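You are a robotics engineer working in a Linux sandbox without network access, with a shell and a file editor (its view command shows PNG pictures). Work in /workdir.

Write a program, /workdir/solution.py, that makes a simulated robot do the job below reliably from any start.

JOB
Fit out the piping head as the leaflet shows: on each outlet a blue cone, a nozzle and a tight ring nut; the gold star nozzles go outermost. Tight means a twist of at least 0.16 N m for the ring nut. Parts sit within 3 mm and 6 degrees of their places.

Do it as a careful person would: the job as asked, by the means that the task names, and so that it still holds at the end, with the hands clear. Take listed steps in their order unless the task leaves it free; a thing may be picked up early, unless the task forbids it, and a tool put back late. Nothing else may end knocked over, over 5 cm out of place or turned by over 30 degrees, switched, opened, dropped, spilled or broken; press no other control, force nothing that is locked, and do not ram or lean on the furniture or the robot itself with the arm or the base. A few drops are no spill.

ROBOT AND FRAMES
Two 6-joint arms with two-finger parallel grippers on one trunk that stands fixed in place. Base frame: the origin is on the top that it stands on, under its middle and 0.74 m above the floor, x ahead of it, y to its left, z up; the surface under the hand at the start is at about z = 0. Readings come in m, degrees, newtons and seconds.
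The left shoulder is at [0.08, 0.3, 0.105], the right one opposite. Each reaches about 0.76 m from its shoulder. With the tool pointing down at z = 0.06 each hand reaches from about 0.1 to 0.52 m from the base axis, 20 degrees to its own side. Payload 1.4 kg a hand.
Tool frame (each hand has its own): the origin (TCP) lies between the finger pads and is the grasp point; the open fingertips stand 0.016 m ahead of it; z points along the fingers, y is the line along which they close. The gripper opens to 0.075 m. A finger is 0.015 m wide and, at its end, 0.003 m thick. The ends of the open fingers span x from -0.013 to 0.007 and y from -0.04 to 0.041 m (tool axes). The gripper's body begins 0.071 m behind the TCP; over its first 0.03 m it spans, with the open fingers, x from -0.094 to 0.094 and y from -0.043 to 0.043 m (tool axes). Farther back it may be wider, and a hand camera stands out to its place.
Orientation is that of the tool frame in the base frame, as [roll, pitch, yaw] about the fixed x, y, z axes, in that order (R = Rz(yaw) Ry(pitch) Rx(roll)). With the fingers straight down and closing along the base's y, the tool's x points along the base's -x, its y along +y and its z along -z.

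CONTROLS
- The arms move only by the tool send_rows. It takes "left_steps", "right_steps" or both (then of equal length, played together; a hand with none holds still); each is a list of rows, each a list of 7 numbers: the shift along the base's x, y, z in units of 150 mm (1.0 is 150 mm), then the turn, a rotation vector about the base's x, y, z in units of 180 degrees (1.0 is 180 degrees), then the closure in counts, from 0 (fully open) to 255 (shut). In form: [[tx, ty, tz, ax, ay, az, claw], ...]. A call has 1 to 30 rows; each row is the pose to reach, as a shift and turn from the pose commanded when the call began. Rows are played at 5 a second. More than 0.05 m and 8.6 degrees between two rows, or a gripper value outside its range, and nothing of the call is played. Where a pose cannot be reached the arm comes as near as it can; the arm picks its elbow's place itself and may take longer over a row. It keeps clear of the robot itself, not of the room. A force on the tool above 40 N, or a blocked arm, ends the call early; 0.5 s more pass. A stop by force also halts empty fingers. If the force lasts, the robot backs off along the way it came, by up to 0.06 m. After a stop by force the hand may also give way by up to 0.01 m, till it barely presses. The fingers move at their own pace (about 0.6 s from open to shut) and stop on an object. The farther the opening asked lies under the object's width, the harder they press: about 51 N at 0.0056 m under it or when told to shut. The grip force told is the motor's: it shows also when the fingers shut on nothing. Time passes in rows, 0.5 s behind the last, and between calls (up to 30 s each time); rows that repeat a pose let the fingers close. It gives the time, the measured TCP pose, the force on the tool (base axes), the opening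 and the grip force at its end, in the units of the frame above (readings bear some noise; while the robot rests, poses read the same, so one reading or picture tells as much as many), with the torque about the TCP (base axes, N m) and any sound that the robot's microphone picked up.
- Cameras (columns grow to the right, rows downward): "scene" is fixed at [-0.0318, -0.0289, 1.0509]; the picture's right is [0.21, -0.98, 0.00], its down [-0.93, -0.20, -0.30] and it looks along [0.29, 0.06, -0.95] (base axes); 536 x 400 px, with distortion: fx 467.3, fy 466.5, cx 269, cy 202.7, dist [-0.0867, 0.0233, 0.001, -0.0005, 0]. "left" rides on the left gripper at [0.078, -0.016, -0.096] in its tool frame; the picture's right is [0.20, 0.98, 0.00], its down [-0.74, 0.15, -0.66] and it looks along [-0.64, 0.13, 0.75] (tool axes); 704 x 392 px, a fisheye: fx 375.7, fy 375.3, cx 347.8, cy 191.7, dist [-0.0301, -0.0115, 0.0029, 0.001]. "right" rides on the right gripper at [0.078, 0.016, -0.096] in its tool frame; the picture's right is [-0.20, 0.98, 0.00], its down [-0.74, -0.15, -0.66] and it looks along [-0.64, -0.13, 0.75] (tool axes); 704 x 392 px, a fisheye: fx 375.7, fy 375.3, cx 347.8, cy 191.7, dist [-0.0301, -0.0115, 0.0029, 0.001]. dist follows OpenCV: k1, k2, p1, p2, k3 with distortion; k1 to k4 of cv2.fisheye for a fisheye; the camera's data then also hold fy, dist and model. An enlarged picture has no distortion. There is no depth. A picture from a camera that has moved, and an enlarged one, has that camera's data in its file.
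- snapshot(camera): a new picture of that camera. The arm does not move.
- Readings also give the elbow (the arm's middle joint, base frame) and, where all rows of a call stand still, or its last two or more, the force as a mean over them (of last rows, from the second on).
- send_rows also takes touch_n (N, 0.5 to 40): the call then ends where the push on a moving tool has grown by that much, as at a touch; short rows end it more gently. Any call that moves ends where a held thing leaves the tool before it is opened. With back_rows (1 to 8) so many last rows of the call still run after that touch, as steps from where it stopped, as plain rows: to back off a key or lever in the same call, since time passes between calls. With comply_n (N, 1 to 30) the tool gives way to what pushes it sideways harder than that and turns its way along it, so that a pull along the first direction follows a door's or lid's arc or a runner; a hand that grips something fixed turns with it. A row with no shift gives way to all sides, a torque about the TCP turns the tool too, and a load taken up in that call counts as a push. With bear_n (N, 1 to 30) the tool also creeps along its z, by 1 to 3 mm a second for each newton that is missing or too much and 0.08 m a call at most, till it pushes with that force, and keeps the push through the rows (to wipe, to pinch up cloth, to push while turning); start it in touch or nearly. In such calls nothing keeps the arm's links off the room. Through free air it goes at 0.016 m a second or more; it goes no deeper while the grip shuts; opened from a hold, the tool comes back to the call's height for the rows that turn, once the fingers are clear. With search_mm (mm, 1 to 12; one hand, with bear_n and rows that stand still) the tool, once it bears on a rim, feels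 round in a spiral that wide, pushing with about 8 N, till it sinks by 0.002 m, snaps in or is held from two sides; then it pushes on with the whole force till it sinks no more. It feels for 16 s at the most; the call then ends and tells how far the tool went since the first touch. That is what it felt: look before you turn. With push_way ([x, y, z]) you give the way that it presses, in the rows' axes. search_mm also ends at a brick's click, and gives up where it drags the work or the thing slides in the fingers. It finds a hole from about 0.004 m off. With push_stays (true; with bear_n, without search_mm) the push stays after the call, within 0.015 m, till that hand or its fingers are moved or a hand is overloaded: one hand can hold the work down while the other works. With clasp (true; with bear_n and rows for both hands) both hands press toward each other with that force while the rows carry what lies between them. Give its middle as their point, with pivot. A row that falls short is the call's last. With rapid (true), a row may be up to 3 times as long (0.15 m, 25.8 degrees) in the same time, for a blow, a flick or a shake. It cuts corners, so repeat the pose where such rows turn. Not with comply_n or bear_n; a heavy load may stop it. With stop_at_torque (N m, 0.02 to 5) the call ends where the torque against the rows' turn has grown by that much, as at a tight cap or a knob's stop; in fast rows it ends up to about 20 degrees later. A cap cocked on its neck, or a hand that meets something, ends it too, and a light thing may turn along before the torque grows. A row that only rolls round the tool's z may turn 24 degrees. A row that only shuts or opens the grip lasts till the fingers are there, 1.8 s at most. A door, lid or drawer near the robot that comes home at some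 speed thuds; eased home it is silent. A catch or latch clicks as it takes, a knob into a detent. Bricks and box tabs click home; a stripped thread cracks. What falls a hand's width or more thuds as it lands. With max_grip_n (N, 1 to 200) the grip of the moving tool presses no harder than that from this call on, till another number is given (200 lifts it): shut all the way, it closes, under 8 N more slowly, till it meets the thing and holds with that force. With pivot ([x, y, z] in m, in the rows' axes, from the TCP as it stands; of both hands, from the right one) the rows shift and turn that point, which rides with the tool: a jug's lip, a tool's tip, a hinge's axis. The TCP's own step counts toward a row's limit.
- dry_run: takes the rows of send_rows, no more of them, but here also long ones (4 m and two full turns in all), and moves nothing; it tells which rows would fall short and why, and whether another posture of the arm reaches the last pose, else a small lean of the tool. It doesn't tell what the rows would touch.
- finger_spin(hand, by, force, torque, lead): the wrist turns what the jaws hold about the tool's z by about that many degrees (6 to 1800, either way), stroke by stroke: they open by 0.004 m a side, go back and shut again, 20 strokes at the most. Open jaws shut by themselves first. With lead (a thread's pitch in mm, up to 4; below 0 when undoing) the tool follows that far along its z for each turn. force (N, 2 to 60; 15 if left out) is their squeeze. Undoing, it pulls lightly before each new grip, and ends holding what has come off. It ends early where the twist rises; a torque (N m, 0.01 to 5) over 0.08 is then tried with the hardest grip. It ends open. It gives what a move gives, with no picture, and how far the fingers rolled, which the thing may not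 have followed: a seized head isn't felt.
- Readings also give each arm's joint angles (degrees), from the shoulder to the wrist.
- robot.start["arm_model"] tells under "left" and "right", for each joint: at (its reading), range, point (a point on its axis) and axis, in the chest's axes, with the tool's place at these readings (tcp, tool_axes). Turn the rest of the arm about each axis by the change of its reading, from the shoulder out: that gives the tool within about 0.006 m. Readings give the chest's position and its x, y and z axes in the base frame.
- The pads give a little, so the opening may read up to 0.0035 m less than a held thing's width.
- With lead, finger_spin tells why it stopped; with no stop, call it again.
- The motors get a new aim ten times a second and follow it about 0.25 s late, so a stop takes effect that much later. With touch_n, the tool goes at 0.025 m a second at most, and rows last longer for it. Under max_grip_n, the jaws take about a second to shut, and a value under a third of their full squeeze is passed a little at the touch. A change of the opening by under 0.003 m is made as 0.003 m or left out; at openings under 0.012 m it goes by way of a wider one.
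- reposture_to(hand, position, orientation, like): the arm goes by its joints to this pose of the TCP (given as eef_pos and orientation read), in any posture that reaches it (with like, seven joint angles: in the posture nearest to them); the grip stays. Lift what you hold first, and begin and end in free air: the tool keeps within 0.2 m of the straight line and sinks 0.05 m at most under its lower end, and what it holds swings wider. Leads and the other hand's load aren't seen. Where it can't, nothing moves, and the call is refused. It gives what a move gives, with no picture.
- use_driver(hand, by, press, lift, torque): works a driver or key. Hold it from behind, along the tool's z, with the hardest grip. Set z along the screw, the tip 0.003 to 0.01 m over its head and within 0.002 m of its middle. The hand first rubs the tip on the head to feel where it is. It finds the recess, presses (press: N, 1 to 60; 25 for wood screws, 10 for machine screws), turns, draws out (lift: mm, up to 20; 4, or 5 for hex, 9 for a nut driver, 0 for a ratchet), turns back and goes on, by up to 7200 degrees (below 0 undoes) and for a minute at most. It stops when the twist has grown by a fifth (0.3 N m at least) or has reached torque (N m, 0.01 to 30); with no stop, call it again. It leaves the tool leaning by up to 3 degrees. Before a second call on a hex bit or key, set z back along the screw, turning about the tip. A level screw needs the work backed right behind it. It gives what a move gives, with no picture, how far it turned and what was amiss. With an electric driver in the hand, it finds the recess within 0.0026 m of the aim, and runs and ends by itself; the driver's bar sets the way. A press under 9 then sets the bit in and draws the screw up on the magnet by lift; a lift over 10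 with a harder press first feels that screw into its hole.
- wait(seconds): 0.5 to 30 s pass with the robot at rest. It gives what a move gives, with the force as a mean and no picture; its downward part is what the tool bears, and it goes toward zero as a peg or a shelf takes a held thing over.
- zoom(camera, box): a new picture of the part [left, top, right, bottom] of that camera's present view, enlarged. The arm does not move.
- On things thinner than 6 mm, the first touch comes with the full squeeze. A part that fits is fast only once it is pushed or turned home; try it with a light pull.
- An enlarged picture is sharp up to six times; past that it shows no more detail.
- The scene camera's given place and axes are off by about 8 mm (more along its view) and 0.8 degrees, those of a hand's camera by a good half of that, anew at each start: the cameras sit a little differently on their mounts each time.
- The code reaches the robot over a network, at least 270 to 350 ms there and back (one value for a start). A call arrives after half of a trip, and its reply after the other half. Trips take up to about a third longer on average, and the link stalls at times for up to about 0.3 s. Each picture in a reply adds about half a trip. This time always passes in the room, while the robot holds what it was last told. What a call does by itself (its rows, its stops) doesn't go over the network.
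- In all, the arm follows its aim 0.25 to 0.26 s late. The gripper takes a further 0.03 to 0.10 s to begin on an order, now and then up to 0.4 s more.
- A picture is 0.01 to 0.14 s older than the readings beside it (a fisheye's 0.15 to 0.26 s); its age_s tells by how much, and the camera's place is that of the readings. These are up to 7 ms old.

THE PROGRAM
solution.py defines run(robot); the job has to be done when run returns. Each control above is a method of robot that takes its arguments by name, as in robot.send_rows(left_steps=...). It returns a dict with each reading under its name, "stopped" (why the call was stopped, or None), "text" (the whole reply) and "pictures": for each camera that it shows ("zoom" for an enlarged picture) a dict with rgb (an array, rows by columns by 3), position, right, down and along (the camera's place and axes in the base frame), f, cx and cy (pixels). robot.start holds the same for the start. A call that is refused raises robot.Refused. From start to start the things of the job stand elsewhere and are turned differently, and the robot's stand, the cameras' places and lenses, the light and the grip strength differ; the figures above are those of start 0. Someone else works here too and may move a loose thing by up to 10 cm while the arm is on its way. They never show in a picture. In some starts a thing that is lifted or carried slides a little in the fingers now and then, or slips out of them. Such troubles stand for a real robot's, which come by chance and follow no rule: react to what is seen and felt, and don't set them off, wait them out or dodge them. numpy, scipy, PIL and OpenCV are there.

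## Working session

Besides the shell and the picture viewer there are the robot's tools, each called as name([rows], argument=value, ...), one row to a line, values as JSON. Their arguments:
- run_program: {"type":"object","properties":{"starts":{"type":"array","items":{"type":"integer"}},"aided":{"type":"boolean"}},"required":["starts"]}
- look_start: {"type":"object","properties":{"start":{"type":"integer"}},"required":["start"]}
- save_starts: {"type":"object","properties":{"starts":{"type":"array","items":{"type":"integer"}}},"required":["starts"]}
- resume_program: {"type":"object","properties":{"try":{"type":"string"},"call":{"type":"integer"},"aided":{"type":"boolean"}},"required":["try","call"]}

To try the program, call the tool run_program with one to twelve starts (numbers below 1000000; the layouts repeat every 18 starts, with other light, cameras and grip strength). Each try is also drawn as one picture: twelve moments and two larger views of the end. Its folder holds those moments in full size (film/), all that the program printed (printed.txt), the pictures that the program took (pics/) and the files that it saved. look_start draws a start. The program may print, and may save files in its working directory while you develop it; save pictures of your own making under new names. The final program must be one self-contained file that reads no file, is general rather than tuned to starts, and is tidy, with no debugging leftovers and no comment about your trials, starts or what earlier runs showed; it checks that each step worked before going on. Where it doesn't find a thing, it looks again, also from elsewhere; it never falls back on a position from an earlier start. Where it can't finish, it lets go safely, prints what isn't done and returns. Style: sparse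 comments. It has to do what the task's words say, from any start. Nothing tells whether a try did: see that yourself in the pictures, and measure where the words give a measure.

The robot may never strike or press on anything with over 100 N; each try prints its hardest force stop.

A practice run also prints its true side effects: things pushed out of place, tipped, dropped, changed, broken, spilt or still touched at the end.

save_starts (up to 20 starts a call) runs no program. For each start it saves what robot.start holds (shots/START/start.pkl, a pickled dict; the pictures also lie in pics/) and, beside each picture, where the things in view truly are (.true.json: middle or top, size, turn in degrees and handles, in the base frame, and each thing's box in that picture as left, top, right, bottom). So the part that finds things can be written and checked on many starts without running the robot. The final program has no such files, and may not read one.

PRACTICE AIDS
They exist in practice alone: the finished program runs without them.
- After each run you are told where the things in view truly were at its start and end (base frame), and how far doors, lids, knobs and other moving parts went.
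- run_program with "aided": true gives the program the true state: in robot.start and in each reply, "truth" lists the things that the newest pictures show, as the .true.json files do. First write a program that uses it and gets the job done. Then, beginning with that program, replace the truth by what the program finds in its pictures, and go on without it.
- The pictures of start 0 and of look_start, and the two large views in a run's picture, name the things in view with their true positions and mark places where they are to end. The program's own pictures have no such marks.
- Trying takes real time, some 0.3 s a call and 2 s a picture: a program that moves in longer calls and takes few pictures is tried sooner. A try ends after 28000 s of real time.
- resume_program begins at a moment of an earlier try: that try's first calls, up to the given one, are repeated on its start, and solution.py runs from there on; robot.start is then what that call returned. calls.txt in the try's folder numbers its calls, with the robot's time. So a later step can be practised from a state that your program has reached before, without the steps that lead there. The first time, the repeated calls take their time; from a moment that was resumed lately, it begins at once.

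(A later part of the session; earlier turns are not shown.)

```bash
cd /workdir && cat src/d_world.py src/e_look.py src/z_dev.py
```

```text
# ---------------------------------------------------------------- what is where

# Each thing's bulk as cylinders: radius, bottom and top in mm.
BULK = {"cone": ((9, 0, 10), (15, 10, 13), (11.5, 13, 29)), "nut": ((22, 0, 18),),
        "plain": ((15, 0, 2), (12.5, 2, 18), (10, 18, 32), (8, 32, 45)),
        "star": ((15, 0, 2), (12.5, 2, 18), (10.5, 18, 32), (8.5, 32, 45)),
        "outlet": ((17, -13, 0),), "holder": ((13.5, 0, 11),)}
BOARD_SIZE = np.array([0.30, 0.78])
WANTED = {"cone": 4, "star": 2, "plain": 2, "nut": 4, "outlet": 4}


def outside(excess):
    """The distance to a box, from how far a point lies beyond each pair of its faces."""
    return norm(np.maximum(excess, 0), axis=-1) + np.minimum(excess.max(-1), 0)


def from_segment(points, a, b):
    t = np.clip(((points - a) * (b - a)).sum(-1) / ((b - a) ** 2).sum(-1), 0, 1)
    return norm(points - a - t[..., None] * (b - a), axis=-1)


def from_part(points, kind, place):
    height = (points - place.foot) @ place.axis
    out = norm(points - place.foot - height[..., None] * place.axis, axis=-1)
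    return np.min([outside(np.stack([out - r * MM, np.maximum(low * MM - height, height - high * MM)], axis=-1))
                   for r, low, high in BULK[kind]], axis=0)


class Sighting:
    """A fit, kept in the camera's frame so that it can be placed anew as the arm's model improves."""

    def __init__(self, fit):
        self.arm, self.q = fit.view.source
        self.kind, self.local, self.quality, self.pixels = fit.kind, fit.local, fit.quality, fit.pixels
        self.middle = fit.local.at(SHAPES[fit.kind].middle)
        distance, doubt = norm(self.middle), 1 / fit.share ** 2
        sideways = 0.6 * MM + doubt * 0.3 * distance / fit.view.focal[0]
        depth = 0.6 * MM + doubt * distance * (0.002 + 8 / fit.pixels ** 2)
        sight = unit(self.middle)
        self.whiten = np.array([*across(sight), sight]) / np.array([[sideways], [sideways], [depth]])
        self.tilt = (0.4 + doubt * 900 / fit.pixels ** 2) * DEG

    @property
    def place(self):
        return self.local.moved(self.arm.camera(self.q))


class Thing:
    def __init__(self, kind, place, sightings=()):
        self.kind, self.place, self.sightings = kind, place, list(sightings)
        self.stack = []
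        self.tight = False
        self.setbacks = 0

    @property
    def middle(self):
        return self.place.at(SHAPES[self.kind].middle)

    @property
    def evidence(self):
        return sum(s.quality - 0.35 for s in self.sightings)


class World:
    """The things on the bench. Each sighting of them also serves to find the errors of the arms."""

    def __init__(self, arms):
        self.arms = arms
        self.things, self.outlets, self.records = [], [], []
        self.tips = {}
        self.board = self.head = None

    def loose(self, *kinds):
        return [t for t in self.things if t.kind in kinds]

    def calibrate(self):
        records = self.records + [t for t in self.things + self.outlets if t.sightings]
        seen = [s for t in records for s in t.sightings]
        if not seen:
            return
        owner = np.repeat(np.arange(len(records)), [len(t.sightings) for t in records])
        q, middles, axes, whiten, tilts = (np.array(column) for column in zip(
            *[(s.q, s.middle, s.local.axis, s.whiten, s.tilt) for s in seen]))
        by_arm = [np.array([s.arm is arm for s in seen]) for arm in self.arms]
        standing = np.array([t.kind not in ("cone", "outlet") and t.place.axis[2] > 0.97
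                             and abs(t.place.foot[2] - BOARD_TOP) < (0.05 if self.board is None else 0.005)
                             for t in records])
        heights = np.array([BOARD_TOP + SHAPES[t.kind].middle for t in records])
        trust = [np.ones(len(seen)), np.ones(len(seen)), standing * 1.0]

        def total(values):
            sums = np.zeros((len(records),) + values.shape[1:])
            np.add.at(sums, owner, values)
            return sums

        def misfit(x):
            biases = x.reshape(2, -1) * Arm.SPREAD
            T = np.zeros((len(seen), 4, 4))
            for arm, bias, its in zip(self.arms, biases, by_arm):
                T[its] = arm.camera(q[its], bias)
            R = T[:, :3, :3]
            points = np.einsum("nij,nj->ni", R, middles) + T[:, :3, 3]
            directions = np.einsum("nij,nj->ni", R, axes)
            W = whiten @ R.transpose(0, 2, 1)
            weight = trust[0][:, None, None] * W.transpose(0, 2, 1) @ W
            level = trust[2] / (0.7 * MM) ** 2
            centres = np.linalg.solve(total(weight) + level[:, None, None] * np.outer(UP, UP),
                                      total(weight @ points[..., None]) + np.outer(level * heights, UP)[..., None])
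            centres = centres[..., 0]
            mean_axes = unit(total(directions * (trust[1] / tilts ** 2)[:, None]))
            expected = np.where(standing[:, None], UP, mean_axes)
            groups = [np.einsum("nij,nj->ni", W, points - centres[owner]),
                      (directions - expected[owner]) / tilts[:, None],
                      (standing * (centres[:, 2] - heights))[:, None] / (0.7 * MM)]
            tips = [(unit(carry(inverse(arm.camera_mount(bias)), FINGERTIPS)) - self.tips[arm]).ravel() / 0.001
                    for arm, bias in zip(self.arms, biases) if arm in self.tips]
            flat = np.concatenate([x, *tips, *((g * np.sqrt(w)[:, None]).ravel() for g, w in zip(groups, trust))])
            return flat, groups, centres, expected

        x = np.concatenate([arm.bias / Arm.SPREAD for arm in self.arms])
        for width in (8, 4, 2.5, 2.5):
            for _ in range(3):
                trust = [1 / (1 + (g ** 2).sum(1) / width ** 2) for g in misfit(x)[1]]
                trust[2] *= standing
            r = misfit(x)[0]
            J = np.array([(misfit(x + 1e-3 * e)[0] - r) / 1e-3 for e in np.eye(len(x))]).T
            x = x - np.linalg.solve(J.T @ J, J.T @ r)
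        for arm, bias in zip(self.arms, x.reshape(2, -1) * Arm.SPREAD):
            arm.bias = bias
        for thing, centre, axis in zip(records, *misfit(x)[2:]):
            thing.place = Place(centre - SHAPES[thing.kind].middle * axis, axis)
        if self.outlets:
            feet = np.array([o.place.foot for o in self.outlets])
            along = unit(feet[-1] - feet[0])
            side = unit(cross(sum(o.place.axis * sum(s.tilt ** -2 for s in o.sightings) for o in self.outlets), along))
            self.head = pose(np.array([along, side, cross(along, side)]).T, feet.mean(0))

    def assign(self, sighting, things, within):
        """The thing that a sighting shows, if any. Its depth counts less than its direction."""
        to_camera = inverse(sighting.arm.camera(sighting.q))
        sight = unit(sighting.middle)

        def gap(thing):
            offset = carry(to_camera, thing.middle) - sighting.middle
            return norm(offset - 0.6 * (offset @ sight) * sight)

        return min((t for t in things if t.kind == sighting.kind and gap(t) < within), key=gap, default=None)

    def regroup(self, sightings, within):
        self.things = []
        for s in sorted(sightings, key=lambda s: -s.pixels * s.quality):
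            thing = self.assign(s, [t for t in self.things if all(o.q is not s.q for o in t.sightings)], within)
            if thing:
                thing.sightings.append(s)
            else:
                self.things.append(Thing(s.kind, s.place, [s]))
        self.calibrate()

    def displace(self, thing, place):
        """Notes that a thing is no longer where it was seen."""
        if thing.sightings:
            self.records.append(Thing(thing.kind, thing.place, thing.sightings))
        thing.place, thing.sightings = place, []

    def observe(self, thing, fit):
        """Takes in a close look; gives the thing's place as seen from the hand's present posture."""
        if norm(fit.middle - thing.middle) > 9 * MM or angle(fit.place.axis, thing.place.axis) > 9 * DEG:
            dbg("  moved", thing.kind, (fit.middle - thing.middle) / MM)  #dbg
            self.displace(thing, fit.place)
        sighting = Sighting(fit)
        thing.sightings.append(sighting)
        self.calibrate()
        return sighting.place

    def find_head(self):
        """Picks the four evenly spaced outlets from among those seen."""
        found, best = self.loose("outlet"), 0
        for a in found:
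            for b in found:
                if a.middle[1] > b.middle[1] and abs(norm(a.middle - b.middle) - 3 * OUTLET_GAP) < 15 * MM:
                    spots = np.linspace(a.middle, b.middle, 4)
                    row = [min(found, key=lambda t: norm(t.middle - spot)) for spot in spots]
                    evidence = sum(t.evidence for t in row)
                    if max(norm(t.middle - spot) for t, spot in zip(row, spots)) < 12 * MM and evidence > best:
                        best, chosen = evidence, row
        return chosen if best else None

    def find_board(self, views):
        """Lays the board's rectangle over the ground that has the colour of wood."""
        cell = 4 * MM
        grid = np.stack([*np.meshgrid(np.arange(0, 0.6, cell), np.arange(-0.64, 0.64, cell), indexing="ij")], axis=-1)
        points = np.c_[grid.reshape(-1, 2), np.full(grid[..., 0].size, BOARD_TOP / 2)]
        votes, counts = np.zeros(len(points)), np.zeros(len(points))
        for arm in self.arms:
            cells, warmth = [], []
            for view in (v for v in views if v.source[0] is arm):
                now = arm.view(q=view.source[1])
                seen = np.flatnonzero(now.shows(points) & (unit(points - now.eye)[:, 2] < -0.5))
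                u, v = np.round(now.project(points[seen])).astype(int).T
                rgb = view.rgb[v, u] + 1.0
                cells.append(seen[rgb[:, 0] > 90])
                warmth.append(np.clip(255 * (1 - rgb[:, 2] / rgb[:, 0]), 0, 255)[rgb[:, 0] > 90].astype(np.uint8))
            cells, warmth = np.concatenate(cells), np.concatenate(warmth)
            limit = cv2.threshold(warmth[None], 0, 1, cv2.THRESH_OTSU)[0]
            np.add.at(votes, cells, np.where(warmth > limit, 1, -1))
            np.add.at(counts, cells, 1)
        wood = (votes / (counts + 0.5)).reshape(grid.shape[:2]).astype(np.float32)
        best = -np.inf
        for yaw in np.arange(-12, 12.1, 0.5) * DEG:
            R = about(2, yaw)
            offsets = (np.mgrid[-60:61, -110:111].transpose(1, 2, 0) * cell) @ R[:2, :2]
            plank = np.clip(0.5 - (np.abs(offsets) - BOARD_SIZE / 2).max(-1) / cell, 0, 1).astype(np.float32)
            score = cv2.filter2D(wood, -1, plank, borderType=cv2.BORDER_CONSTANT)
            if score.max() > best:
                best, self.board = score.max(), pose(R, np.r_[points[score.argmax(), :2], 0])

    def stacked(self, outlet):
        """The parts on an outlet, each at its seat."""
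        return [(part.kind, Place(outlet.place.at(SEAT[part.kind]), outlet.place.axis)) for part in outlet.stack]

    def from_things(self, points, ignore=()):
        """The distance from each point to the head or the nearest part."""
        gaps = np.full(points.shape[:-1], 0.1)
        parts = [(t.kind, t.place) for t in self.things + self.outlets if t not in ignore]
        parts += [part for o in self.outlets if o not in ignore for part in self.stacked(o)]
        for kind, place in parts:
            near = (np.abs(points[..., 0] - place.foot[0]) < 0.1) & (np.abs(points[..., 1] - place.foot[1]) < 0.1)
            gaps[near] = np.minimum(gaps[near], from_part(points[near], kind, place))
        if self.head is not None:
            local = carry(inverse(self.head), points) / MM
            for middle, half in ((-30, (152, 32, 17)), (-45, (165, 42, 4))):
                gaps = np.minimum(gaps, outside(np.abs(local - [0, 0, middle]) - half) * MM)
        return gaps

    def from_furniture(self, points):
        """The distance to the table, the board and the leaflet that leans behind it."""
        if self.board is None:
            return np.minimum(points[..., 2] - 0.09, 0.8 * (0.43 + 0.7 * points[..., 2] - points[..., 0]))
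        local = carry(inverse(self.board), points)
        board = outside(np.abs(local) - [*BOARD_SIZE / 2, BOARD_TOP])
        leaflet = 0.8 * (BOARD_SIZE[0] / 2 + 0.02 + 0.7 * local[..., 2] - local[..., 0])
        return np.minimum(np.minimum(board, leaflet), points[..., 2])

    def clearance(self, arm, q, opening, ignore=(), held=None):
        """The least gap between the arm and all else, for each of the postures."""
        q = np.atleast_2d(q)
        spheres = arm.spheres(opening)
        if held:
            kind, place = held
            ring = np.array([*across(place.axis), *-np.array(across(place.axis))])
            rims = [place.at(z * MM) + (r - 4) * MM * ring for r, low, high in BULK[kind] for z in (low + 3, high - 3)]
            spheres = np.r_[spheres, np.c_[np.vstack(rims), np.full(4 * len(rims), 5 * MM)]]
        T, joints = arm.tool(q), arm.chain(q)[1]
        hand = spheres[:, :3] @ T[:, :3, :3].transpose(0, 2, 1) + T[:, None, :3, 3]
        forearm = joints[:, 1:2] + np.linspace(0, 1, 5)[:, None] * (joints[:, 2:3] - joints[:, 1:2])
        points = np.concatenate([hand, forearm], axis=1)
        radii = np.r_[spheres[:, 3] + 0.03 * norm(spheres[:, :3], axis=1), np.full(5, 0.05)]
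        gaps = np.minimum(self.from_things(points, ignore), self.from_furniture(points))
        gaps = np.minimum(gaps, from_segment(points, 0 * UP, 0.08 * UP) - 0.065)
        gaps = np.minimum(gaps, from_segment(points, 0 * UP, UP) - 0.04)
        for each in self.arms:
            gaps = np.minimum(gaps, outside(np.abs(points - each.base * [1, 1, 0]) - [0.037, 0.1, 0.01]))
            gaps = np.minimum(gaps, from_segment(points, each.base * [1, 1, 0], each.base) - 0.04)
        own = np.minimum(from_segment(hand, joints[:, :1], joints[:, 1:2]) - 0.04,
                         norm(hand - joints[:, :1], axis=-1) - 0.05)
        return np.minimum((gaps - radii).min(1), (own - spheres[:, 3]).min(1))

    def route(self, arm, goal):
        """Postures that take the arm to the goal, clear of everything."""
        start, held = arm.q, arm.load and (arm.load.kind, arm.held)
        ends = self.clearance(arm, [start, goal], arm.opening, held=held)
        rng = np.random.default_rng(0)

        def raised(q, by):
            return np.clip(q - by * np.array([0, 0.8, 0.2, 0, 0, 0]), arm.limits[0] + 0.07, arm.limits[1] - 0.07)

        options = [[]] + [[raised(start, by), raised(goal, by)] for by in np.array([6, 12, 20, 30]) * DEG]
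        for _ in range(40):
            tucked = [np.r_[q[0], 0, 1.45, 1.2, 0, q[5]] + rng.normal(0, 0.15, 6) for q in (start, goal)]
            options.append([raised(q + rng.uniform(0.1, 1) * (t - q), 0) for q, t in zip((start, goal), tucked)])
        best = (-np.inf, None)
        for stops in options:
            postures = [start, *stops, goal]
            path = np.array([q for a, b in zip(postures, postures[1:]) for q in arm.line(a, b, 0.25)])
            places = arm.tool(np.array([start, *path]))[:, :3, 3]
            needed = np.min([np.full(len(path), 22 * MM), *(end - 2 * MM + 0.2 * norm(places[1:] - places[i], axis=1)
                                                            for end, i in zip(ends, (0, -1)))], axis=0)
            spare = (self.clearance(arm, path, arm.opening, held=held) - needed).min()
            if spare > best[0]:
                best = (spare, postures[1:])
            if spare >= 0:
                break
        dbg("  route", len(best[1]), best[0] / MM, ends / MM)  #dbg
        if best[0] < -8 * MM:
            raise Setback(f"the {arm.side} arm has no free way")
        return best[1]


# ---------------------------------------------------------------- looking round

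class Scout:
    """Moves the hand cameras over the bench to find the parts."""

    def __init__(self, robot, world):
        self.robot, self.world = robot, world
        self.rng = np.random.default_rng(1)
        x, y = np.meshgrid(np.arange(0.02, 0.56, 0.03), np.arange(-0.6, 0.61, 0.03))
        spots = np.c_[x.ravel(), y.ravel(), np.full(x.size, 25 * MM)]
        stands = np.array([np.zeros(2), *(arm.base[:2] for arm in world.arms)])
        self.spots = spots[norm(spots[:, None, :2] - stands, axis=2).min(1) > 0.07]

    def park(self, arm):
        rest = np.r_[arm.outward * 70, 0, 85, 75, 0, 0] * DEG
        if np.abs(arm.q - rest).max() > 10 * DEG:
            arm.follow(self.world.route(arm, rest), settle=False)

    def go(self, arm, goal, settle=True):
        """Takes one arm to a posture, with the other out of its way."""
        for other in self.world.arms:
            if other is not arm:
                self.park(other)
        arm.follow(self.world.route(arm, goal), 0.7 if arm.load else 1.0, settle)

    def vantage_points(self, arm, spots):
        """Safe postures high over the bench, and how well each shows each of the spots."""
        low, high = np.array([-85, -20, 55, 55, -25, -105]) * DEG, np.array([50, 40, 130, 83, 25, 105]) * DEG
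        q = self.rng.uniform(low, high, (2500, 6)) * [arm.outward, 1, 1, 1, 1, 1]
        T = arm.tool(q)
        q = q[(T[:, 2, 3] > 0.12) & (T[:, 2, 3] < 0.2) & (T[:, 2, 2] < -0.88)][:500]
        q = q[self.world.clearance(arm, q, Arm.WIDEST) > 20 * MM]
        worth = []
        for posture in q:
            view = arm.view(q=posture)
            sight = spots - view.eye
            seen = np.all([view.shows(spots + 25 * MM * side * view.T[:3, 0], 35) for side in (-1, 1)], axis=0)
            steep = np.clip((-unit(sight)[:, 2] - 0.5) / 0.2, 0, 1)
            worth.append(seen * steep * np.clip((0.42 - norm(sight, axis=1)) / 0.1, 0, 1))
        return q, np.array(worth).reshape(len(q), len(spots))

    def tour(self, spots, need, count):
        """Yields views that between them cover the spots in greatest need of a look."""
        need = np.array(need, float)
        choices = {arm: self.vantage_points(arm, spots) for arm in self.world.arms if arm.load is None}
        stops = []
        for _ in range(count):
            arm = max(choices, key=lambda a: (choices[a][1] @ need).max(initial=0))
            q, worth = choices[arm]
            if (worth @ need).max(initial=0) > 0:
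                best = np.argmax(worth @ need)
                stops.append((arm, q[best]))
                need *= 1 - 0.85 * worth[best]
                worth[norm(q - q[best], axis=1) < 0.4] = 0
        for arm, q in sorted(stops, key=lambda stop: (stop[0] is not stops[0][0], stop[1][5])):
            if arm.claw:
                arm.open()
            self.go(arm, q, settle=False)
            arm.play([arm.aim])
            yield arm.snapshot()

    def scene_hints(self, kinds):
        """Rough places of parts of these kinds, from the fixed camera."""
        for arm in self.world.arms:
            self.park(arm)
        picture = self.robot.snapshot(camera="scene")["pictures"]["scene"]
        wide = View(picture, camera_pose(picture))
        hints = []
        for x in (0.14, 0.4):
            for y in (-0.42, -0.14, 0.14, 0.42):
                picture = enlarge(self.robot, "scene", wide, np.array([[x, y, 0.02]]), 0.19)
                view = View(picture, camera_pose(picture))
                fits = detect(view, kinds)
                show(view, fits, "scene")  #dbg
                hints += [(fit.kind, view.onto(view.project(fit.middle), 25 * MM)[0]) for fit in fits]
                if "cone" in kinds:
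                    hints += [("cone", p) for p in blobs(view, is_blue(view.rgb * 1.0), 20 * MM, 80, 1500)]
        return hints

    def survey(self):
        """Finds the head, the board and the parts, and the errors of the arms along with them."""
        world = self.world
        likely = (self.spots[:, 0] > 0.09) & (self.spots[:, 0] < 0.51) & (np.abs(self.spots[:, 1]) < 0.46)
        views = list(self.tour(self.spots, likely + 0.1, 14))
        for arm in world.arms:
            world.tips[arm] = fingertips([v for v in views if v.source[0] is arm])
            arm.align_camera(world.tips[arm])
        sightings, fresh = [], views
        for attempt in range(4):
            for view in fresh:
                arm, q = view.source
                view.T, view.fingers = arm.camera(q), Fingers(arm.tool(q), Arm.WIDEST)
                fits = [fit for fit in detect(view) if plausible(fit)]
                show(view, fits, "survey")  #dbg
                sightings += [Sighting(fit) for fit in fits]
                view.levels.clear()
            for within in (12, 20, 28, 14):
                world.regroup(sightings, within * MM)
            world.things = [t for t in world.things if -8 * MM < t.middle[2] < 75 * MM]
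            outlets = world.find_head()
            if outlets:
                break
            hints = [place for _, place in self.scene_hints(["outlet"])]
            fresh = list(self.tour(*self.around(hints), 4))
            views += fresh
        else:
            raise Setback("the piping head was not found")
        world.outlets = outlets
        world.things = [t for kind in ("cone", "star", "plain", "nut", "holder")
                        for t in sorted(world.loose(kind), key=lambda t: -t.evidence)[:WANTED.get(kind, 4)]]
        world.calibrate()
        world.find_board(views)
        for t in world.things + world.outlets: dbg(t.kind, t.middle / MM, t.place.axis / DEG, len(t.sightings), t.evidence)  #dbg
        dbg("board", world.board[:2, 3] / MM, world.board[1, 0] / DEG, "head", world.head[:3, 2] / DEG)  #dbg
        for arm in world.arms: dbg(arm.side, arm.bias[:13] / DEG, arm.bias[13:19] / MM, arm.bias[19:] / DEG)  #dbg

    def around(self, places, spread=0.04):
        """The spots of the bench, and their need of a look: greatest near the given places."""
        need = np.full(len(self.spots), 0.002)
        for place in places:
            need += np.exp(-0.5 * (norm(self.spots[:, :2] - place[:2], axis=1) / spread) ** 2)
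        return self.spots, need


def plausible(fit):
    return fit.quality > 0.4 and on_bench(fit.middle) and -0.04 < fit.middle[2] < 0.11 and norm(fit.middle[:2]) > 0.06


import time as _time, pickle as _pickle, traceback as _tb
np.set_printoptions(precision=1, suppress=True, linewidth=200)
_S = {"t": 0, "n": 0, "calls": 0, "truth": None, "rec": []}
def dbg(*a):
    with open("log.txt", "a") as f:
        print(f"[{_S['calls']} {_S['t']:.0f}s]", *[round(float(x), 2) if isinstance(x, (float, np.floating)) else x for x in a], file=f)
def trace(arm):
    r = arm.state
    skip = ("time", "left_", "right_", "chest", "left joints", "right joints")
    odd = [l for l in r["text"].split("\n") if not l.startswith(skip)]
    if odd or r["stopped"]: dbg("  !!", r["stopped"], odd)
    _S["rec"].append((_S["calls"], arm.side, arm.aim.copy(), arm.q, r[arm.side + "_contact_force"], r[arm.side + "_torque"], arm.opening))
def show(view, fits, name, covers=()):
    im = view.rgb[:, :, ::-1].copy()
    for f in fits:
        if f is None: continue
        u = view.outline(SHAPES[f.kind], f.place, [c for c in covers if norm(c[1].foot - f.place.foot) > 1e-6], max(1e-3, 3 / view.scale(f.middle)))[1]
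        for a in u: cv2.circle(im, (int(a[0] * 8), int(a[1] * 8)), 6, (0, 255, 0), -1, cv2.LINE_AA, 3)
        if len(u): cv2.putText(im, f"{f.kind[0]}{f.quality:.2f}", tuple((u.min(0) + [0, -2]).astype(int).tolist()), 0, 0.7, (0, 0, 255), 2)
    cv2.imwrite(f"d_{_S['calls']:04d}_{name}.jpg", im)
    if view.source: _pickle.dump((view.T, view.fingers.to_tool, view.source[0].opening, view.source[0].side, view.source[1], _S["n"], [f and (f.kind, f.place.foot, f.place.axis) for f in fits]), open(f"d_{_S['calls']:04d}_{name}.pkl", "wb"))
class _Robot:
    def __init__(self, robot): self._r = robot; self.start = robot.start; self.Refused = robot.Refused
    def __getattr__(self, name):
        def call(**kw):
            _S["calls"] += 1
            r = getattr(self._r, name)(**kw)
            _S["t"] = r.get("time", _S["t"]); _S["truth"] = r.get("truth") or _S["truth"]; _S["n"] += len(r.get("pictures") or ())
            return r
        return call
def tru(point):
    T = [t for t in _S["truth"] or [] if norm(np.array(t["centre"]) - point) < 0.04 and "board" not in t["name"]]
    return [(t["name"], t["centre"], t["tilt"], t["yaw"]) for t in T]
_run = run
def run(robot):
    t = _time.time(); c = _time.process_time()
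    try: _run(_Robot(robot))
    except Exception: dbg(_tb.format_exc()); print(_tb.format_exc()[-600:])
    dbg("real", _time.time() - t, "cpu", _time.process_time() - c, "pics", _S["n"])
    _pickle.dump(_S["rec"], open("rec.pkl", "wb"))
```

```bash
cd /workdir && cat dev/x1.py dev/lib.py dev/build.py dev/tile.py
```

```text
def frame(place, spin, lean, height):
    z=-place.axis; R=swing(UP,place.axis)@about(2,spin)@about(1,np.pi-lean)
    return pose(R, place.at(height)-R[:,2]*11*MM)
def run(robot):
    arms=[Arm(robot,s) for s in ('left','right')]; world=World(arms); sc=Scout(robot,world)
    sc.survey()
    arm=arms[0]; out=world.outlets[0]
    for kind,h,op in (('cone',20,50),('star',22,50),('nut',9,66)):
        t=min(world.loose(kind),key=lambda t:abs(norm(t.middle-arm.base)-0.3)); d=t.middle-arm.base; spin=np.arctan2(d[1],d[0])
        arm.open(op*MM)
        sc.go(arm,arm.joints_for(shifted(frame(t.place,spin,0,h*MM),UP*45*MM)))
        for up in (20,0,0):
            v=arm.close_up(t.middle,40*MM); f=track(v,kind,t.place,12*MM); show(v,[f],'pick'); dbg('see',kind,f.quality,f.middle/MM,t.middle/MM,f.place.axis/DEG,tru(t.middle))
            pl=world.observe(t,f); arm.glide(shifted(frame(pl,spin,0,h*MM),UP*up*MM))
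        arm.shut(12); dbg('width',arm.opening/MM,arm.state['left_grip_force'])
        arm.load=t; arm.held=pl.moved(inverse(arm.tool())); world.things.remove(t); world.displace(t,t.place)
        def held(v):
            T=inverse(v.fingers.to_tool); f=track(v,kind,arm.held.moved(T),6*MM); arm.held=f.place.moved(inverse(T)); dbg('held',f.quality,arm.held.at(h*MM)/MM,arm.held.axis/DEG); return f
        v=arm.close_up(t.middle,35*MM); show(v,[held(v)],'held')
        arm.glide(shifted(arm.tool(),UP*30*MM),within=3*MM,tries=1)
        d=out.middle-arm.base; spin=np.arctan2(d[1],d[0])
        def target(seat,up):
            R=swing(UP,seat.axis)@about(2,spin)@about(1,np.pi)@swing(arm.held.axis,-UP); return pose(R,seat.at(up*MM)-R@arm.held.foot)
        ups={'cone':(15,3,-4,-9),'star':(32,22,12,4),'nut':(55,30,8,2,-1)}[kind]
        sc.go(arm,arm.joints_for(target(out.place,ups[0])))
        for i,up in enumerate(ups+(None,)):
            v=arm.close_up([out.middle,arm.held.moved(arm.tool()).at(SHAPES[kind].middle)],30*MM); f=held(v)
            cov=[(SHAPES[kind],f.place)]+[(SHAPES[k],p) for k,p in world.stacked(out)]
            g=track(v,'outlet',out.place,8*MM,0.04,cov,2*DEG)
            e=track(v,out.stack[-1].kind,cov[-1][1],8*MM,0.04,cov[:1]+[(SHAPES['outlet'],out.place)],2*DEG) if out.stack else None
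            show(v,[f,g,e],'place',cov)
            if g: dbg('outlet',g.quality,g.share,g.place.foot/MM,g.place.axis/DEG,'part rel',np.r_[g.place.split(f.place.foot)]/MM,tru(f.middle))
            if e: dbg('top',e.quality,e.share,e.place.foot/MM,e.place.axis/DEG)
            if i<2: seat=Place(g.place.foot,out.place.axis)
            if up is not None: arm.glide(target(seat,up),point=arm.held.foot); dbg('force',arm.state['left_contact_force'])
        arm.aim=arm.aim; arm.play([arm.q],rapid=True); arm.wiggle(drift=arm.joints_for(shifted(arm.tool(),-UP*4*MM))-arm.q); dbg('pressed',np.r_[seat.split(arm.held.moved(arm.tool()).foot)]/MM,arm.state['left_contact_force'])
        if kind=='nut':
            _pickle.dump(dict(bias=[a.bias for a in arms],seat=(seat.foot,seat.axis),aim=arm.aim),open('st.pkl','wb')); dbg('READY')
            for k in range(3):
                r=robot.finger_spin(hand='left',by=720,force=15,torque=0.25,lead=2); arm.state=r; arm.aim=arm.q; trace(arm); dbg(arm.tool()[:3,3]/MM,arm.q/DEG)
                v=arm.close_up(out.middle,45*MM); show(v,[],'spun'); dbg(tru(out.middle+UP*0.01))
            break
        arm.open(40*MM); out.stack.append(t)
        arm.glide(shifted(arm.tool(),UP*35*MM),within=3*MM,tries=1)
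        v=arm.close_up(out.place.at(0.015),45*MM); e=track(v,kind,world.stacked(out)[-1][1],8*MM,0.04,[(SHAPES['outlet'],out.place)])
        cov=[(SHAPES[k],p) for k,p in world.stacked(out)]; g=track(v,'outlet',out.place,8*MM,0.04,cov,2*DEG); show(v,[e,g],'done',cov)
        dbg('done',e.quality,g.quality,np.r_[g.place.split(e.place.foot)]/MM,e.place.foot/MM,e.place.axis/DEG,tru(e.middle))
import sys,pickle,json,glob,time,os
for f in sorted(glob.glob('/workdir/src/[a-y]_*.py')): exec(compile(open(f).read(),f,'exec'))
np.set_printoptions(precision=2,suppress=True,linewidth=200)
def truth(s):
    seen={}
    for c in ('scene','left','right'):
        for t in json.load(open(f'/workdir/shots/{s%18}/pics/000_{c}.true.json'))['things']: seen[(t['name'],tuple(t['centre']))]=t
    return list(seen.values())
NAMES={'blue cone':'cone','plain nozzle':'plain','star nozzle':'star','ring nut':'nut'}
def campose(p):
    U,_,V=np.linalg.svd(np.array([p['right'],p['down'],p['along']]).T);return pose(U@V,p['position'])
def rdpose(r,side): return pose(Rotation.from_euler('xyz',r[side+'_orientation'],degrees=True).as_matrix(),r[side+'_eef_pos'])
def draw(view,fits,label=True):
    im=view.rgb[:,:,::-1].copy()
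    for f in fits:
        if f is None: continue
        u=view.outline(SHAPES[f.kind],f.place,(),max(1e-3,3/view.scale(f.middle)))[1]
        for a in u: cv2.circle(im,(int(a[0]*8),int(a[1]*8)),4,(0,255,0),-1,cv2.LINE_AA,3)
        if label and len(u): cv2.putText(im,f'{f.kind[0]}{f.quality:.2f}',tuple((u.min(0)+[0,-2]).astype(int).tolist()),0,0.55,(0,0,255),2)
    return im
def tile(ims,n,out,sc=1):
    ims=[cv2.resize(i,None,fx=sc,fy=sc,interpolation=cv2.INTER_AREA) for i in ims]
    H=max(i.shape[0] for i in ims);W=max(i.shape[1] for i in ims);c=np.zeros(((len(ims)+n-1)//n*H,n*W,3),np.uint8)
    for k,i in enumerate(ims): c[k//n*H:k//n*H+i.shape[0],k%n*W:k%n*W+i.shape[1]]=i
    cv2.imwrite(out,c)
import sys,glob
final='final' in sys.argv
s=''.join(open(f).read() for f in sorted(glob.glob('/workdir/src/[a-y]_*.py')))
if final: s=''.join(l for l in s.splitlines(True) if not l.rstrip().endswith('#dbg')).rstrip()+'\n'
else: s+=''.join(open(f).read() for f in sys.argv[1:])+open('/workdir/src/z_dev.py').read()
compile(s,'solution.py','exec');open('/workdir/solution.py','w').write(s);print(len(s.splitlines()),'lines')
import sys,cv2,numpy as np
out=sys.argv[1]; n=int(sys.argv[2]); sc=float(sys.argv[3]); fs=sys.argv[4:]
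ims=[cv2.imread(f) for f in fs]
ims=[cv2.resize(i,None,fx=sc,fy=sc,interpolation=cv2.INTER_AREA if sc<1 else cv2.INTER_CUBIC) for i in ims]
H=max(i.shape[0] for i in ims);W=max(i.shape[1] for i in ims)
R=(len(ims)+n-1)//n
c=np.zeros((R*H,n*W,3),np.uint8)
for k,(i,f) in enumerate(zip(ims,fs)):
    cv2.putText(i,f.split('/')[-1][:-4],(4,14),0,0.5,(0,255,255),1)
    c[k//n*H:k//n*H+i.shape[0],k%n*W:k%n*W+i.shape[1]]=i
cv2.imwrite(out,c)
```

```bash
cd /workdir && ls runs/007_start9 | head -100 && tail -n 120 runs/007_start9/log.txt | cut -c1-220
```

```text
calls.txt
d_0044_survey.jpg
d_0044_survey.pkl
d_0049_pick.jpg
d_0049_pick.pkl
d_0055_pick.jpg
d_0055_pick.pkl
d_0064_pick.jpg
d_0064_pick.pkl
d_0070_held.jpg
d_0070_held.pkl
d_0076_place.jpg
d_0076_place.pkl
d_0083_place.jpg
d_0083_place.pkl
d_0089_place.jpg
d_0089_place.pkl
d_0094_place.jpg
d_0094_place.pkl
d_0101_place.jpg
d_0101_place.pkl
d_0108_done.jpg
d_0108_done.pkl
d_0112_pick.jpg
d_0112_pick.pkl
d_0121_pick.jpg
d_0121_pick.pkl
d_0129_pick.jpg
d_0129_pick.pkl
d_0137_held.jpg
d_0137_held.pkl
d_0143_place.jpg
d_0143_place.pkl
d_0149_place.jpg
d_0149_place.pkl
d_0156_place.jpg
d_0156_place.pkl
d_0163_place.jpg
d_0163_place.pkl
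d_0170_place.jpg
d_0170_place.pkl
d_0177_done.jpg
d_0177_done.pkl
d_0181_pick.jpg
d_0181_pick.pkl
d_0188_pick.jpg
d_0188_pick.pkl
d_0195_pick.jpg
d_0195_pick.pkl
d_0203_held.jpg
d_0203_held.pkl
d_0209_place.jpg
d_0209_place.pkl
d_0214_place.jpg
d_0214_place.pkl
d_0227_place.jpg
d_0227_place.pkl
d_0236_place.jpg
d_0236_place.pkl
film
film.png
log.txt
pics
printed.txt
rec.pkl
solution.py
[76 124s] outlet 0.65 0.69 [251.4  87.9  66.2] [ 1.6 -0.3 57.3] part rel [-0.2 -0.   0.  13.2] [('blue cone', [0.259, 0.086, 0.089], 2, -72.0)]
[82 131s]   servo 6 [-0.3 -0.7  0.1] [-0.1  0.1 -0.1  0.   0.  -0. ]
[82 131s] force [-2.3, 0.8, -2.8]
[83 131s] held 0.8 [-0.5  0.4 11. ] [  0.3   0.1 -57.3]
[83 131s] outlet 0.67 0.7 [251.3  87.4  66.6] [ 1.6 -0.3 57.3] part rel [ 0.1 -0.3 -0.  15.1] [('blue cone', [0.259, 0.086, 0.092], 2, -72.0)]
[88 137s]   servo 5 [ 0.  -0.6 -0.1] [-0.1  0.1 -0.1 -0.  -0.  -0.1]
[88 137s] force [3.4, -3.4, 1.3]
[89 137s] held 0.78 [-0.5  0.4 11. ] [  0.3   0.2 -57.3]
[89 137s] outlet 0.7 0.61 [251.5  86.9  66.6] [ 1.4 -0.2 57.3] part rel [ 0.5 -0.8 -0.   3. ] [('blue cone', [0.26, 0.085, 0.079], 2, -72.0)]
[93 142s]   servo 4 [-0.1 -0.4  0.5] [-0.1 -0.  -0.1  0.1 -0.   0. ]
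[93 142s] force [-2.5, 2.4, -3.0]
[94 142s] held 0.8 [-0.5  0.4 11. ] [  0.3   0.1 -57.3]
[94 142s] outlet 0.74 0.27 [254.9  84.9  72. ] [ 2.2 -1.  57.2] part rel [-2.7  1.2  0.1 -8.9] [('blue cone', [0.26, 0.085, 0.073], 2, -72.0)]
[100 148s]   servo 6 [-0.  -0.6 -0.4] [-0.1  0.2 -0.2  0.1  0.   0. ]
[100 148s] force [3.9, -2.3, 1.3]
[101 148s] held 0.79 [-0.5  0.4 11.1] [  0.3   0.2 -57.3]
[101 148s] outlet 0.8 0.17 [259.6  80.5  65.2] [ 1.9  1.2 57.3] part rel [-8.   5.4  0.1 -7.7] [('blue cone', [0.26, 0.085, 0.067], 2, -72.0)]
[103 154s] pressed [  0.5  -0.8   0.  -10.9] [1.6, -1.7, 0.1]
[105 156s]   servo 1 [-0.2  0.9 -0.6] [ 0.1  0.3 -0.1  0.3 -0.  -0. ]
[106 157s]   servo 1 [-0.5  0.8 -0.2] [ 0.   0.1 -0.   0.2 -0.   0. ]
[107 159s]   servo 1 [-0.3  0.7  0.1] [ 0.   0.2 -0.2  0.3 -0.   0. ]
[108 159s] done 0.78 0.73 [  0.6  -0.7  -0.  -11.8] [250.1  87.6  55.2] [ 1.7 -0.5 57.3] [('blue cone', [0.26, 0.085, 0.065], 0, -72.0)]
[109 160s]   route 3 2.0 [24.5 23.4]
[112 166s] see star 0.67 [417.2 194.8  35.4] [416.9 193.4  34.6] [ 1.9 -0.1 57.3] [('star nozzle', [0.428, 0.19, 0.035], 0, 32.0)]
[114 169s]   servo 2 [-1.1  0.9 -0.2] [ 0.1  0.3 -0.2  0.5 -0.1  0. ]
[120 176s]   servo 6 [-2.8  0.2 -1. ] [-0.1 -0.   0.3  0.2 -0.1 -0.1]
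[121 176s] see star 0.69 [416.5 194.5  35.7] [417.1 193.6  34.6] [ 1.8 -0.2 57.3] [('star nozzle', [0.428, 0.19, 0.035], 0, 32.0)]
[122 178s]   servo 1 [ 0.4 -0.1  0.5] [-0.   0.1 -0.2  0.2 -0.   0.1]
[128 184s]   servo 6 [-0.9  0.2 -1.2] [-0.   0.2  0.1  0.1 -0.  -0.1]
[129 184s] see star 0.68 [417.7 194.3  35.4] [417.3 193.4  34.7] [ 0.9  0.2 57.3] [('star nozzle', [0.428, 0.19, 0.035], 0, 32.0)]
[135 191s]   servo 6 [ 1.9 -0.4  0.3] [ 0.  -0.1 -0.1 -0.3 -0.  -0. ]
[136 196s] width 19.5 9.5
[137 196s] held 0.68 [-0.9  0.3 13.1] [  0.2  -0.3 -57.3]
[138 197s]   servo 1 [-1.4  0.3 -3.6] [-0.   0.2  0.6 -0.4 -0.  -0. ]
[139 199s]   servo 1 [ 0.6 -0.1 -0.5] [ 0.   0.3 -0.3  0.1 -0.   0. ]
[140 200s]   servo 1 [-0.6 -0.5 -1.3] [-0.1  0.4 -0.3  0.3 -0.   0. ]
[140 200s]   route 3 2.0 [21.1  5.9]
[143 207s] held 0.7 [-1.1  0.4 13.3] [  0.1  -0.2 -57.3]
[143 207s] outlet 0.65 0.55 [251.7  87.2  64.8] [ 1.   0.  57.3] part rel [ 0.1  0.3 -0.  29.8] [('star nozzle', [0.26, 0.086, 0.114], 1, 1.0)]
[143 207s] top 0.84 0.35 [252.3  86.3  52.8] [ 0.7  0.6 57.3]
[148 212s]   servo 5 [-0.2  0.1  0.4] [-0.  -0.1 -0.   0.1  0.   0. ]
[148 212s] force [3.2, -4.0, 2.1]
[149 212s] held 0.71 [-1.   0.4 13.2] [  0.1  -0.2 -57.3]
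[149 212s] outlet 0.65 0.56 [251.7  86.5  64.9] [ 1.   0.2 57.3] part rel [ 0.4  0.6 -0.  32.5] [('star nozzle', [0.26, 0.087, 0.117], 1, 0.0)]
[149 212s] top 0.81 0.4 [252.   85.6  53. ] [ 1.   0.5 57.3]
[155 219s]   servo 6 [-0.6  0.6  0. ] [ 0.   0.2 -0.2  0.3  0.1  0.1]
[155 219s] force [-2.9, 4.2, -2.5]
[156 219s] held 0.72 [-1.1  0.4 13.3] [ -0.1  -0.  -57.3]
[156 219s] outlet 0.64 0.13 [260.6  78.9  52.8] [ 1.5  1.8 57.2] part rel [-10.    7.2   0.   34.3] [('star nozzle', [0.26, 0.086, 0.107], 1, 1.0)]
[156 219s] top 0.83 0.32 [250.8  86.4  52.8] [ 0.8  0.5 57.3]
[162 226s]   servo 6 [-1.3  1.3  0.5] [ 0.  -0.1  0.1  0.3  0.1  0.1]
[162 226s] force [-0.7, 1.7, 0.7]
[163 226s] held 0.73 [-1.1  0.4 13.3] [  0.1  -0.1 -57.3]
[169 233s]   servo 6 [-0.7 -0.1  0.1] [-0.1  0.  -0.1  0.1  0.1 -0. ]
[169 233s] force [1.6, -1.0, 0.9]
[170 233s] held 0.73 [-1.1  0.4 13.2] [ -0.1   0.  -57.3]
[170 233s] outlet 0.57 0.33 [254.3  84.6  69.5] [ 1.9  0.3 57.3] part rel [-3.   1.5  0.1 -0.3] [('star nozzle', [0.26, 0.085, 0.089], 1, 0.0), ('blue cone', [0.26, 0.085, 0.065], 0, -72.0)]
[172 238s] pressed [ 0.5 -0.7  0.   1. ] [2.0, -1.3, 0.5]
[174 241s]   servo 1 [-0.5  0.2 -0.3] [-0.   0.1 -0.   0.1 -0.  -0. ]
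[175 242s]   servo 1 [-0.1 -0.   0.3] [-0.   0.2 -0.3  0.3 -0.   0.1]
[176 243s]   servo 1 [-0.2 -0.2 -0.5] [-0.1  0.   0.1 -0.1  0.   0. ]
[177 243s] done 0.7 0.41 [-2.3  1.1 -0.  -3.1] [251.1  86.8  67.1] [ 0.7  0.2 57.3] [('star nozzle', [0.26, 0.084, 0.086], 0, 0.0), ('blue cone', [0.26, 0.085, 0.065], 0, -71.0)]
[178 245s]   route 3 4.17 [23.1 32. ]
[181 251s] see nut 0.6 [448.5 255.   20.3] [450.2 254.5  20.9] [ 1.3 -0.2 57.3] [('ring nut', [0.459, 0.252, 0.021], 0, -81.0)]
[183 254s]   servo 2 [-1.6 -0.9  0.8] [-0.1  0.1 -0.3  0.6  0.1 -0.1]
[187 258s]   servo 4 [-0.4  0.3 -0.4] [ 0.1  0.   0.1  0.   0.2 -0. ]
[188 258s] see nut 0.58 [448.9 255.2  21. ] [449.7 254.4  20.9] [ 1.2  0.  57.3] [('ring nut', [0.459, 0.252, 0.021], 0, -81.0)]
[189 260s]   servo 1 [-0.3 -0.1 -0.6] [-0.  -0.2  0.4 -0.3 -0.1 -0.1]
[194 266s]   servo 5 [-0.3  0.6  0. ] [ 0.1  0.  -0.   0.1 -0.1 -0. ]
[195 266s] see nut 0.57 [449.  255.2  20.5] [449.8 254.2  20.9] [ 1.  -0.1 57.3] [('ring nut', [0.459, 0.252, 0.021], 0, -81.0)]
[201 273s]   servo 6 [-2.2  0.5 -1.7] [-0.   0.   0.5 -0.  -0.1 -0. ]
[202 277s] width 42.3 14.6
[203 277s] held 0.48 [-1.7  0.3  9.1] [  0.3  -0.1 -57.3]
[204 278s]   servo 1 [-0.4 -0.1 -2.4] [-0.   0.2  0.2 -0.2 -0.  -0. ]
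[205 280s]   servo 1 [ 0.8 -0.4 -0.2] [-0.   0.5 -0.8  0.5 -0.  -0. ]
[206 281s]   servo 1 [-0.7 -0.6 -2.1] [-0.1  0.5 -0.3  0.3  0.1  0. ]
[206 281s]   route 3 2.0 [23.   8.1]
[209 288s] held 0.55 [-1.7  0.3  9.1] [  0.3  -0.1 -57.3]
[209 288s] outlet 0.55 0.27 [255.8  83.4  67.3] [ 0.8  0.9 57.3] part rel [-2.4  4.2 -0.  51.4] [('ring nut', [0.261, 0.088, 0.125], 2, -122.0)]
[209 288s] top 0.8 0.69 [252.9  84.7  65.3] [ 0.2  0.4 57.3]
[213 293s]   servo 4 [ 0.5 -0.5 -0.3] [-0.   0.1 -0.1 -0.  -0.   0.1]
[213 293s] force [3.0, -3.4, 2.1]
[214 293s] held 0.57 [-1.7  0.3  9.1] [  0.3  -0.1 -57.3]
[214 293s] outlet 0.55 0.22 [263.6  73.7  33.8] [-1.4  1.6 57.3] part rel [-3.9  7.3 -0.3 88.9] [('ring nut', [0.264, 0.083, 0.129], 2, -123.0)]
[214 293s] top 0.72 0.88 [253.   84.4  65.8] [-0.2  0.6 57.3]
[216 296s]   servo 2 [ 2.1 -0.6  0.1] [ 0.2  0.1 -0.2 -0.2 -0.1  0.1]
[218 298s]   servo 2 [ 1.4 -1.5 -0.2] [ 0.  -0.  -0.  -0.4  0.  -0.1]
[220 300s]   servo 2 [-1.8  1.8 -1. ] [-0.   0.1  0.2  0.3 -0.  -0. ]
[226 308s]   servo 6 [-8.   8.2  0.7] [-0.1  0.   0.3  2.2  0.   0. ]
[226 308s] force [-3.9, 4.9, -2.7]
[227 308s] held 0.45 [-1.7  0.3  9.1] [  0.   -0.1 -57.3]
[227 308s] outlet 0.43 0.33 [250.7  86.5  70.2] [ 0.4  2.1 57.3] part rel [ 5.8 -4.5  0.1 -5.4] [('star nozzle', [0.261, 0.083, 0.086], 2, -3.0), ('blue cone', [0.261, 0.084, 0.065], 1, -73.0), ('ring nut', [0.263, 0.082
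[227 308s] top 0.22 0.58 [248.9  87.3  65.9] [ 0.2  1.6 57.3]
[229 312s]   servo 2 [-6.8  8.3  4.8] [ 0.2 -0.5 -0.1  2.6  0.  -0.1]
[235 320s]   servo 6 [-10.   11.9  12.2] [ 0.1 -1.6 -0.3  4.1  0.   0. ]
[235 320s] force [-1.4, 1.9, 14.9]
[236 320s] held 0.41 [-0.6  0.3  6.1] [  1.1  -1.4 -57.3]
[236 320s] top 0.57 0.38 [253.7  85.6  64.3] [ 0.7  0.2 57.3]
[238 323s]   servo 2 [-5.5  6.7  9.1] [ 0.1 -1.3 -0.3  2.5 -0.1 -0.2]
[239 325s] Traceback (most recent call last):
  File "solution.py", line 1278, in run
    try: _run(_Robot(robot))
         ~~~~^^^^^^^^^^^^^^^
  File "solution.py", line 1228, in run
    if up is not None: arm.glide(target(seat,up),point=arm.held.foot); dbg('force',arm.state['left_contact_force'])
                       ~~~~~~~~~^^^^^^^^^^^^^^^^^^^^^^^^^^^^^^^^^^^^^
  File "solution.py", line 734, in glide
    return self.servo(T, within, tries, point)
           ~~~~~~~~~~^^^^^^^^^^^^^^^^^^^^^^^^^
  File "solution.py", line 721, in servo
    self.nudge(goal)
    ~~~~~~~~~~^^^^^^
  File "solution.py", line 712, in nudge
    self.play([step + aim - goal for step in steps], rapid=True, **options)
    ~~~~~~~~~^^^^^^^^^^^^^^^^^^^^^^^^^^^^^^^^^^^^^^^^^^^^^^^^^^^^^^^^^^^^^^
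  File "solution.py", line 686, in play
    raise Setback(f"the {self.side} arm was held up: {self.state['stopped']}")
<run_path>.Setback: the left arm was held up: None

[239 325s] real 425.27 cpu 11.58 pics 42
```

```bash
cd /workdir && R=runs/007_start9; python3 dev/tile.py v/a.png 4 0.55 $R/d_0064_pick.jpg $R/d_0083_place.jpg $R/d_0108_done.jpg $R/d_0149_place.jpg $R/d_0177_done.jpg $R/d_0203_held.jpg $R/d_0209_place.jpg $R/d_0227_place.jpg; sed -n 200,212p $R/calls.txt | cut -c1-200
```

```text
200 271.5 s send_rows
201 272.6 s send_rows
202 276.6 s send_rows
203 276.9 s zoom
204 278.3 s send_rows
205 279.5 s send_rows
206 280.7 s send_rows
207 284.7 s send_rows
208 288.1 s send_rows
209 288.5 s zoom
210 289.7 s send_rows
211 290.8 s send_rows
212 291.8 s send_rows
```

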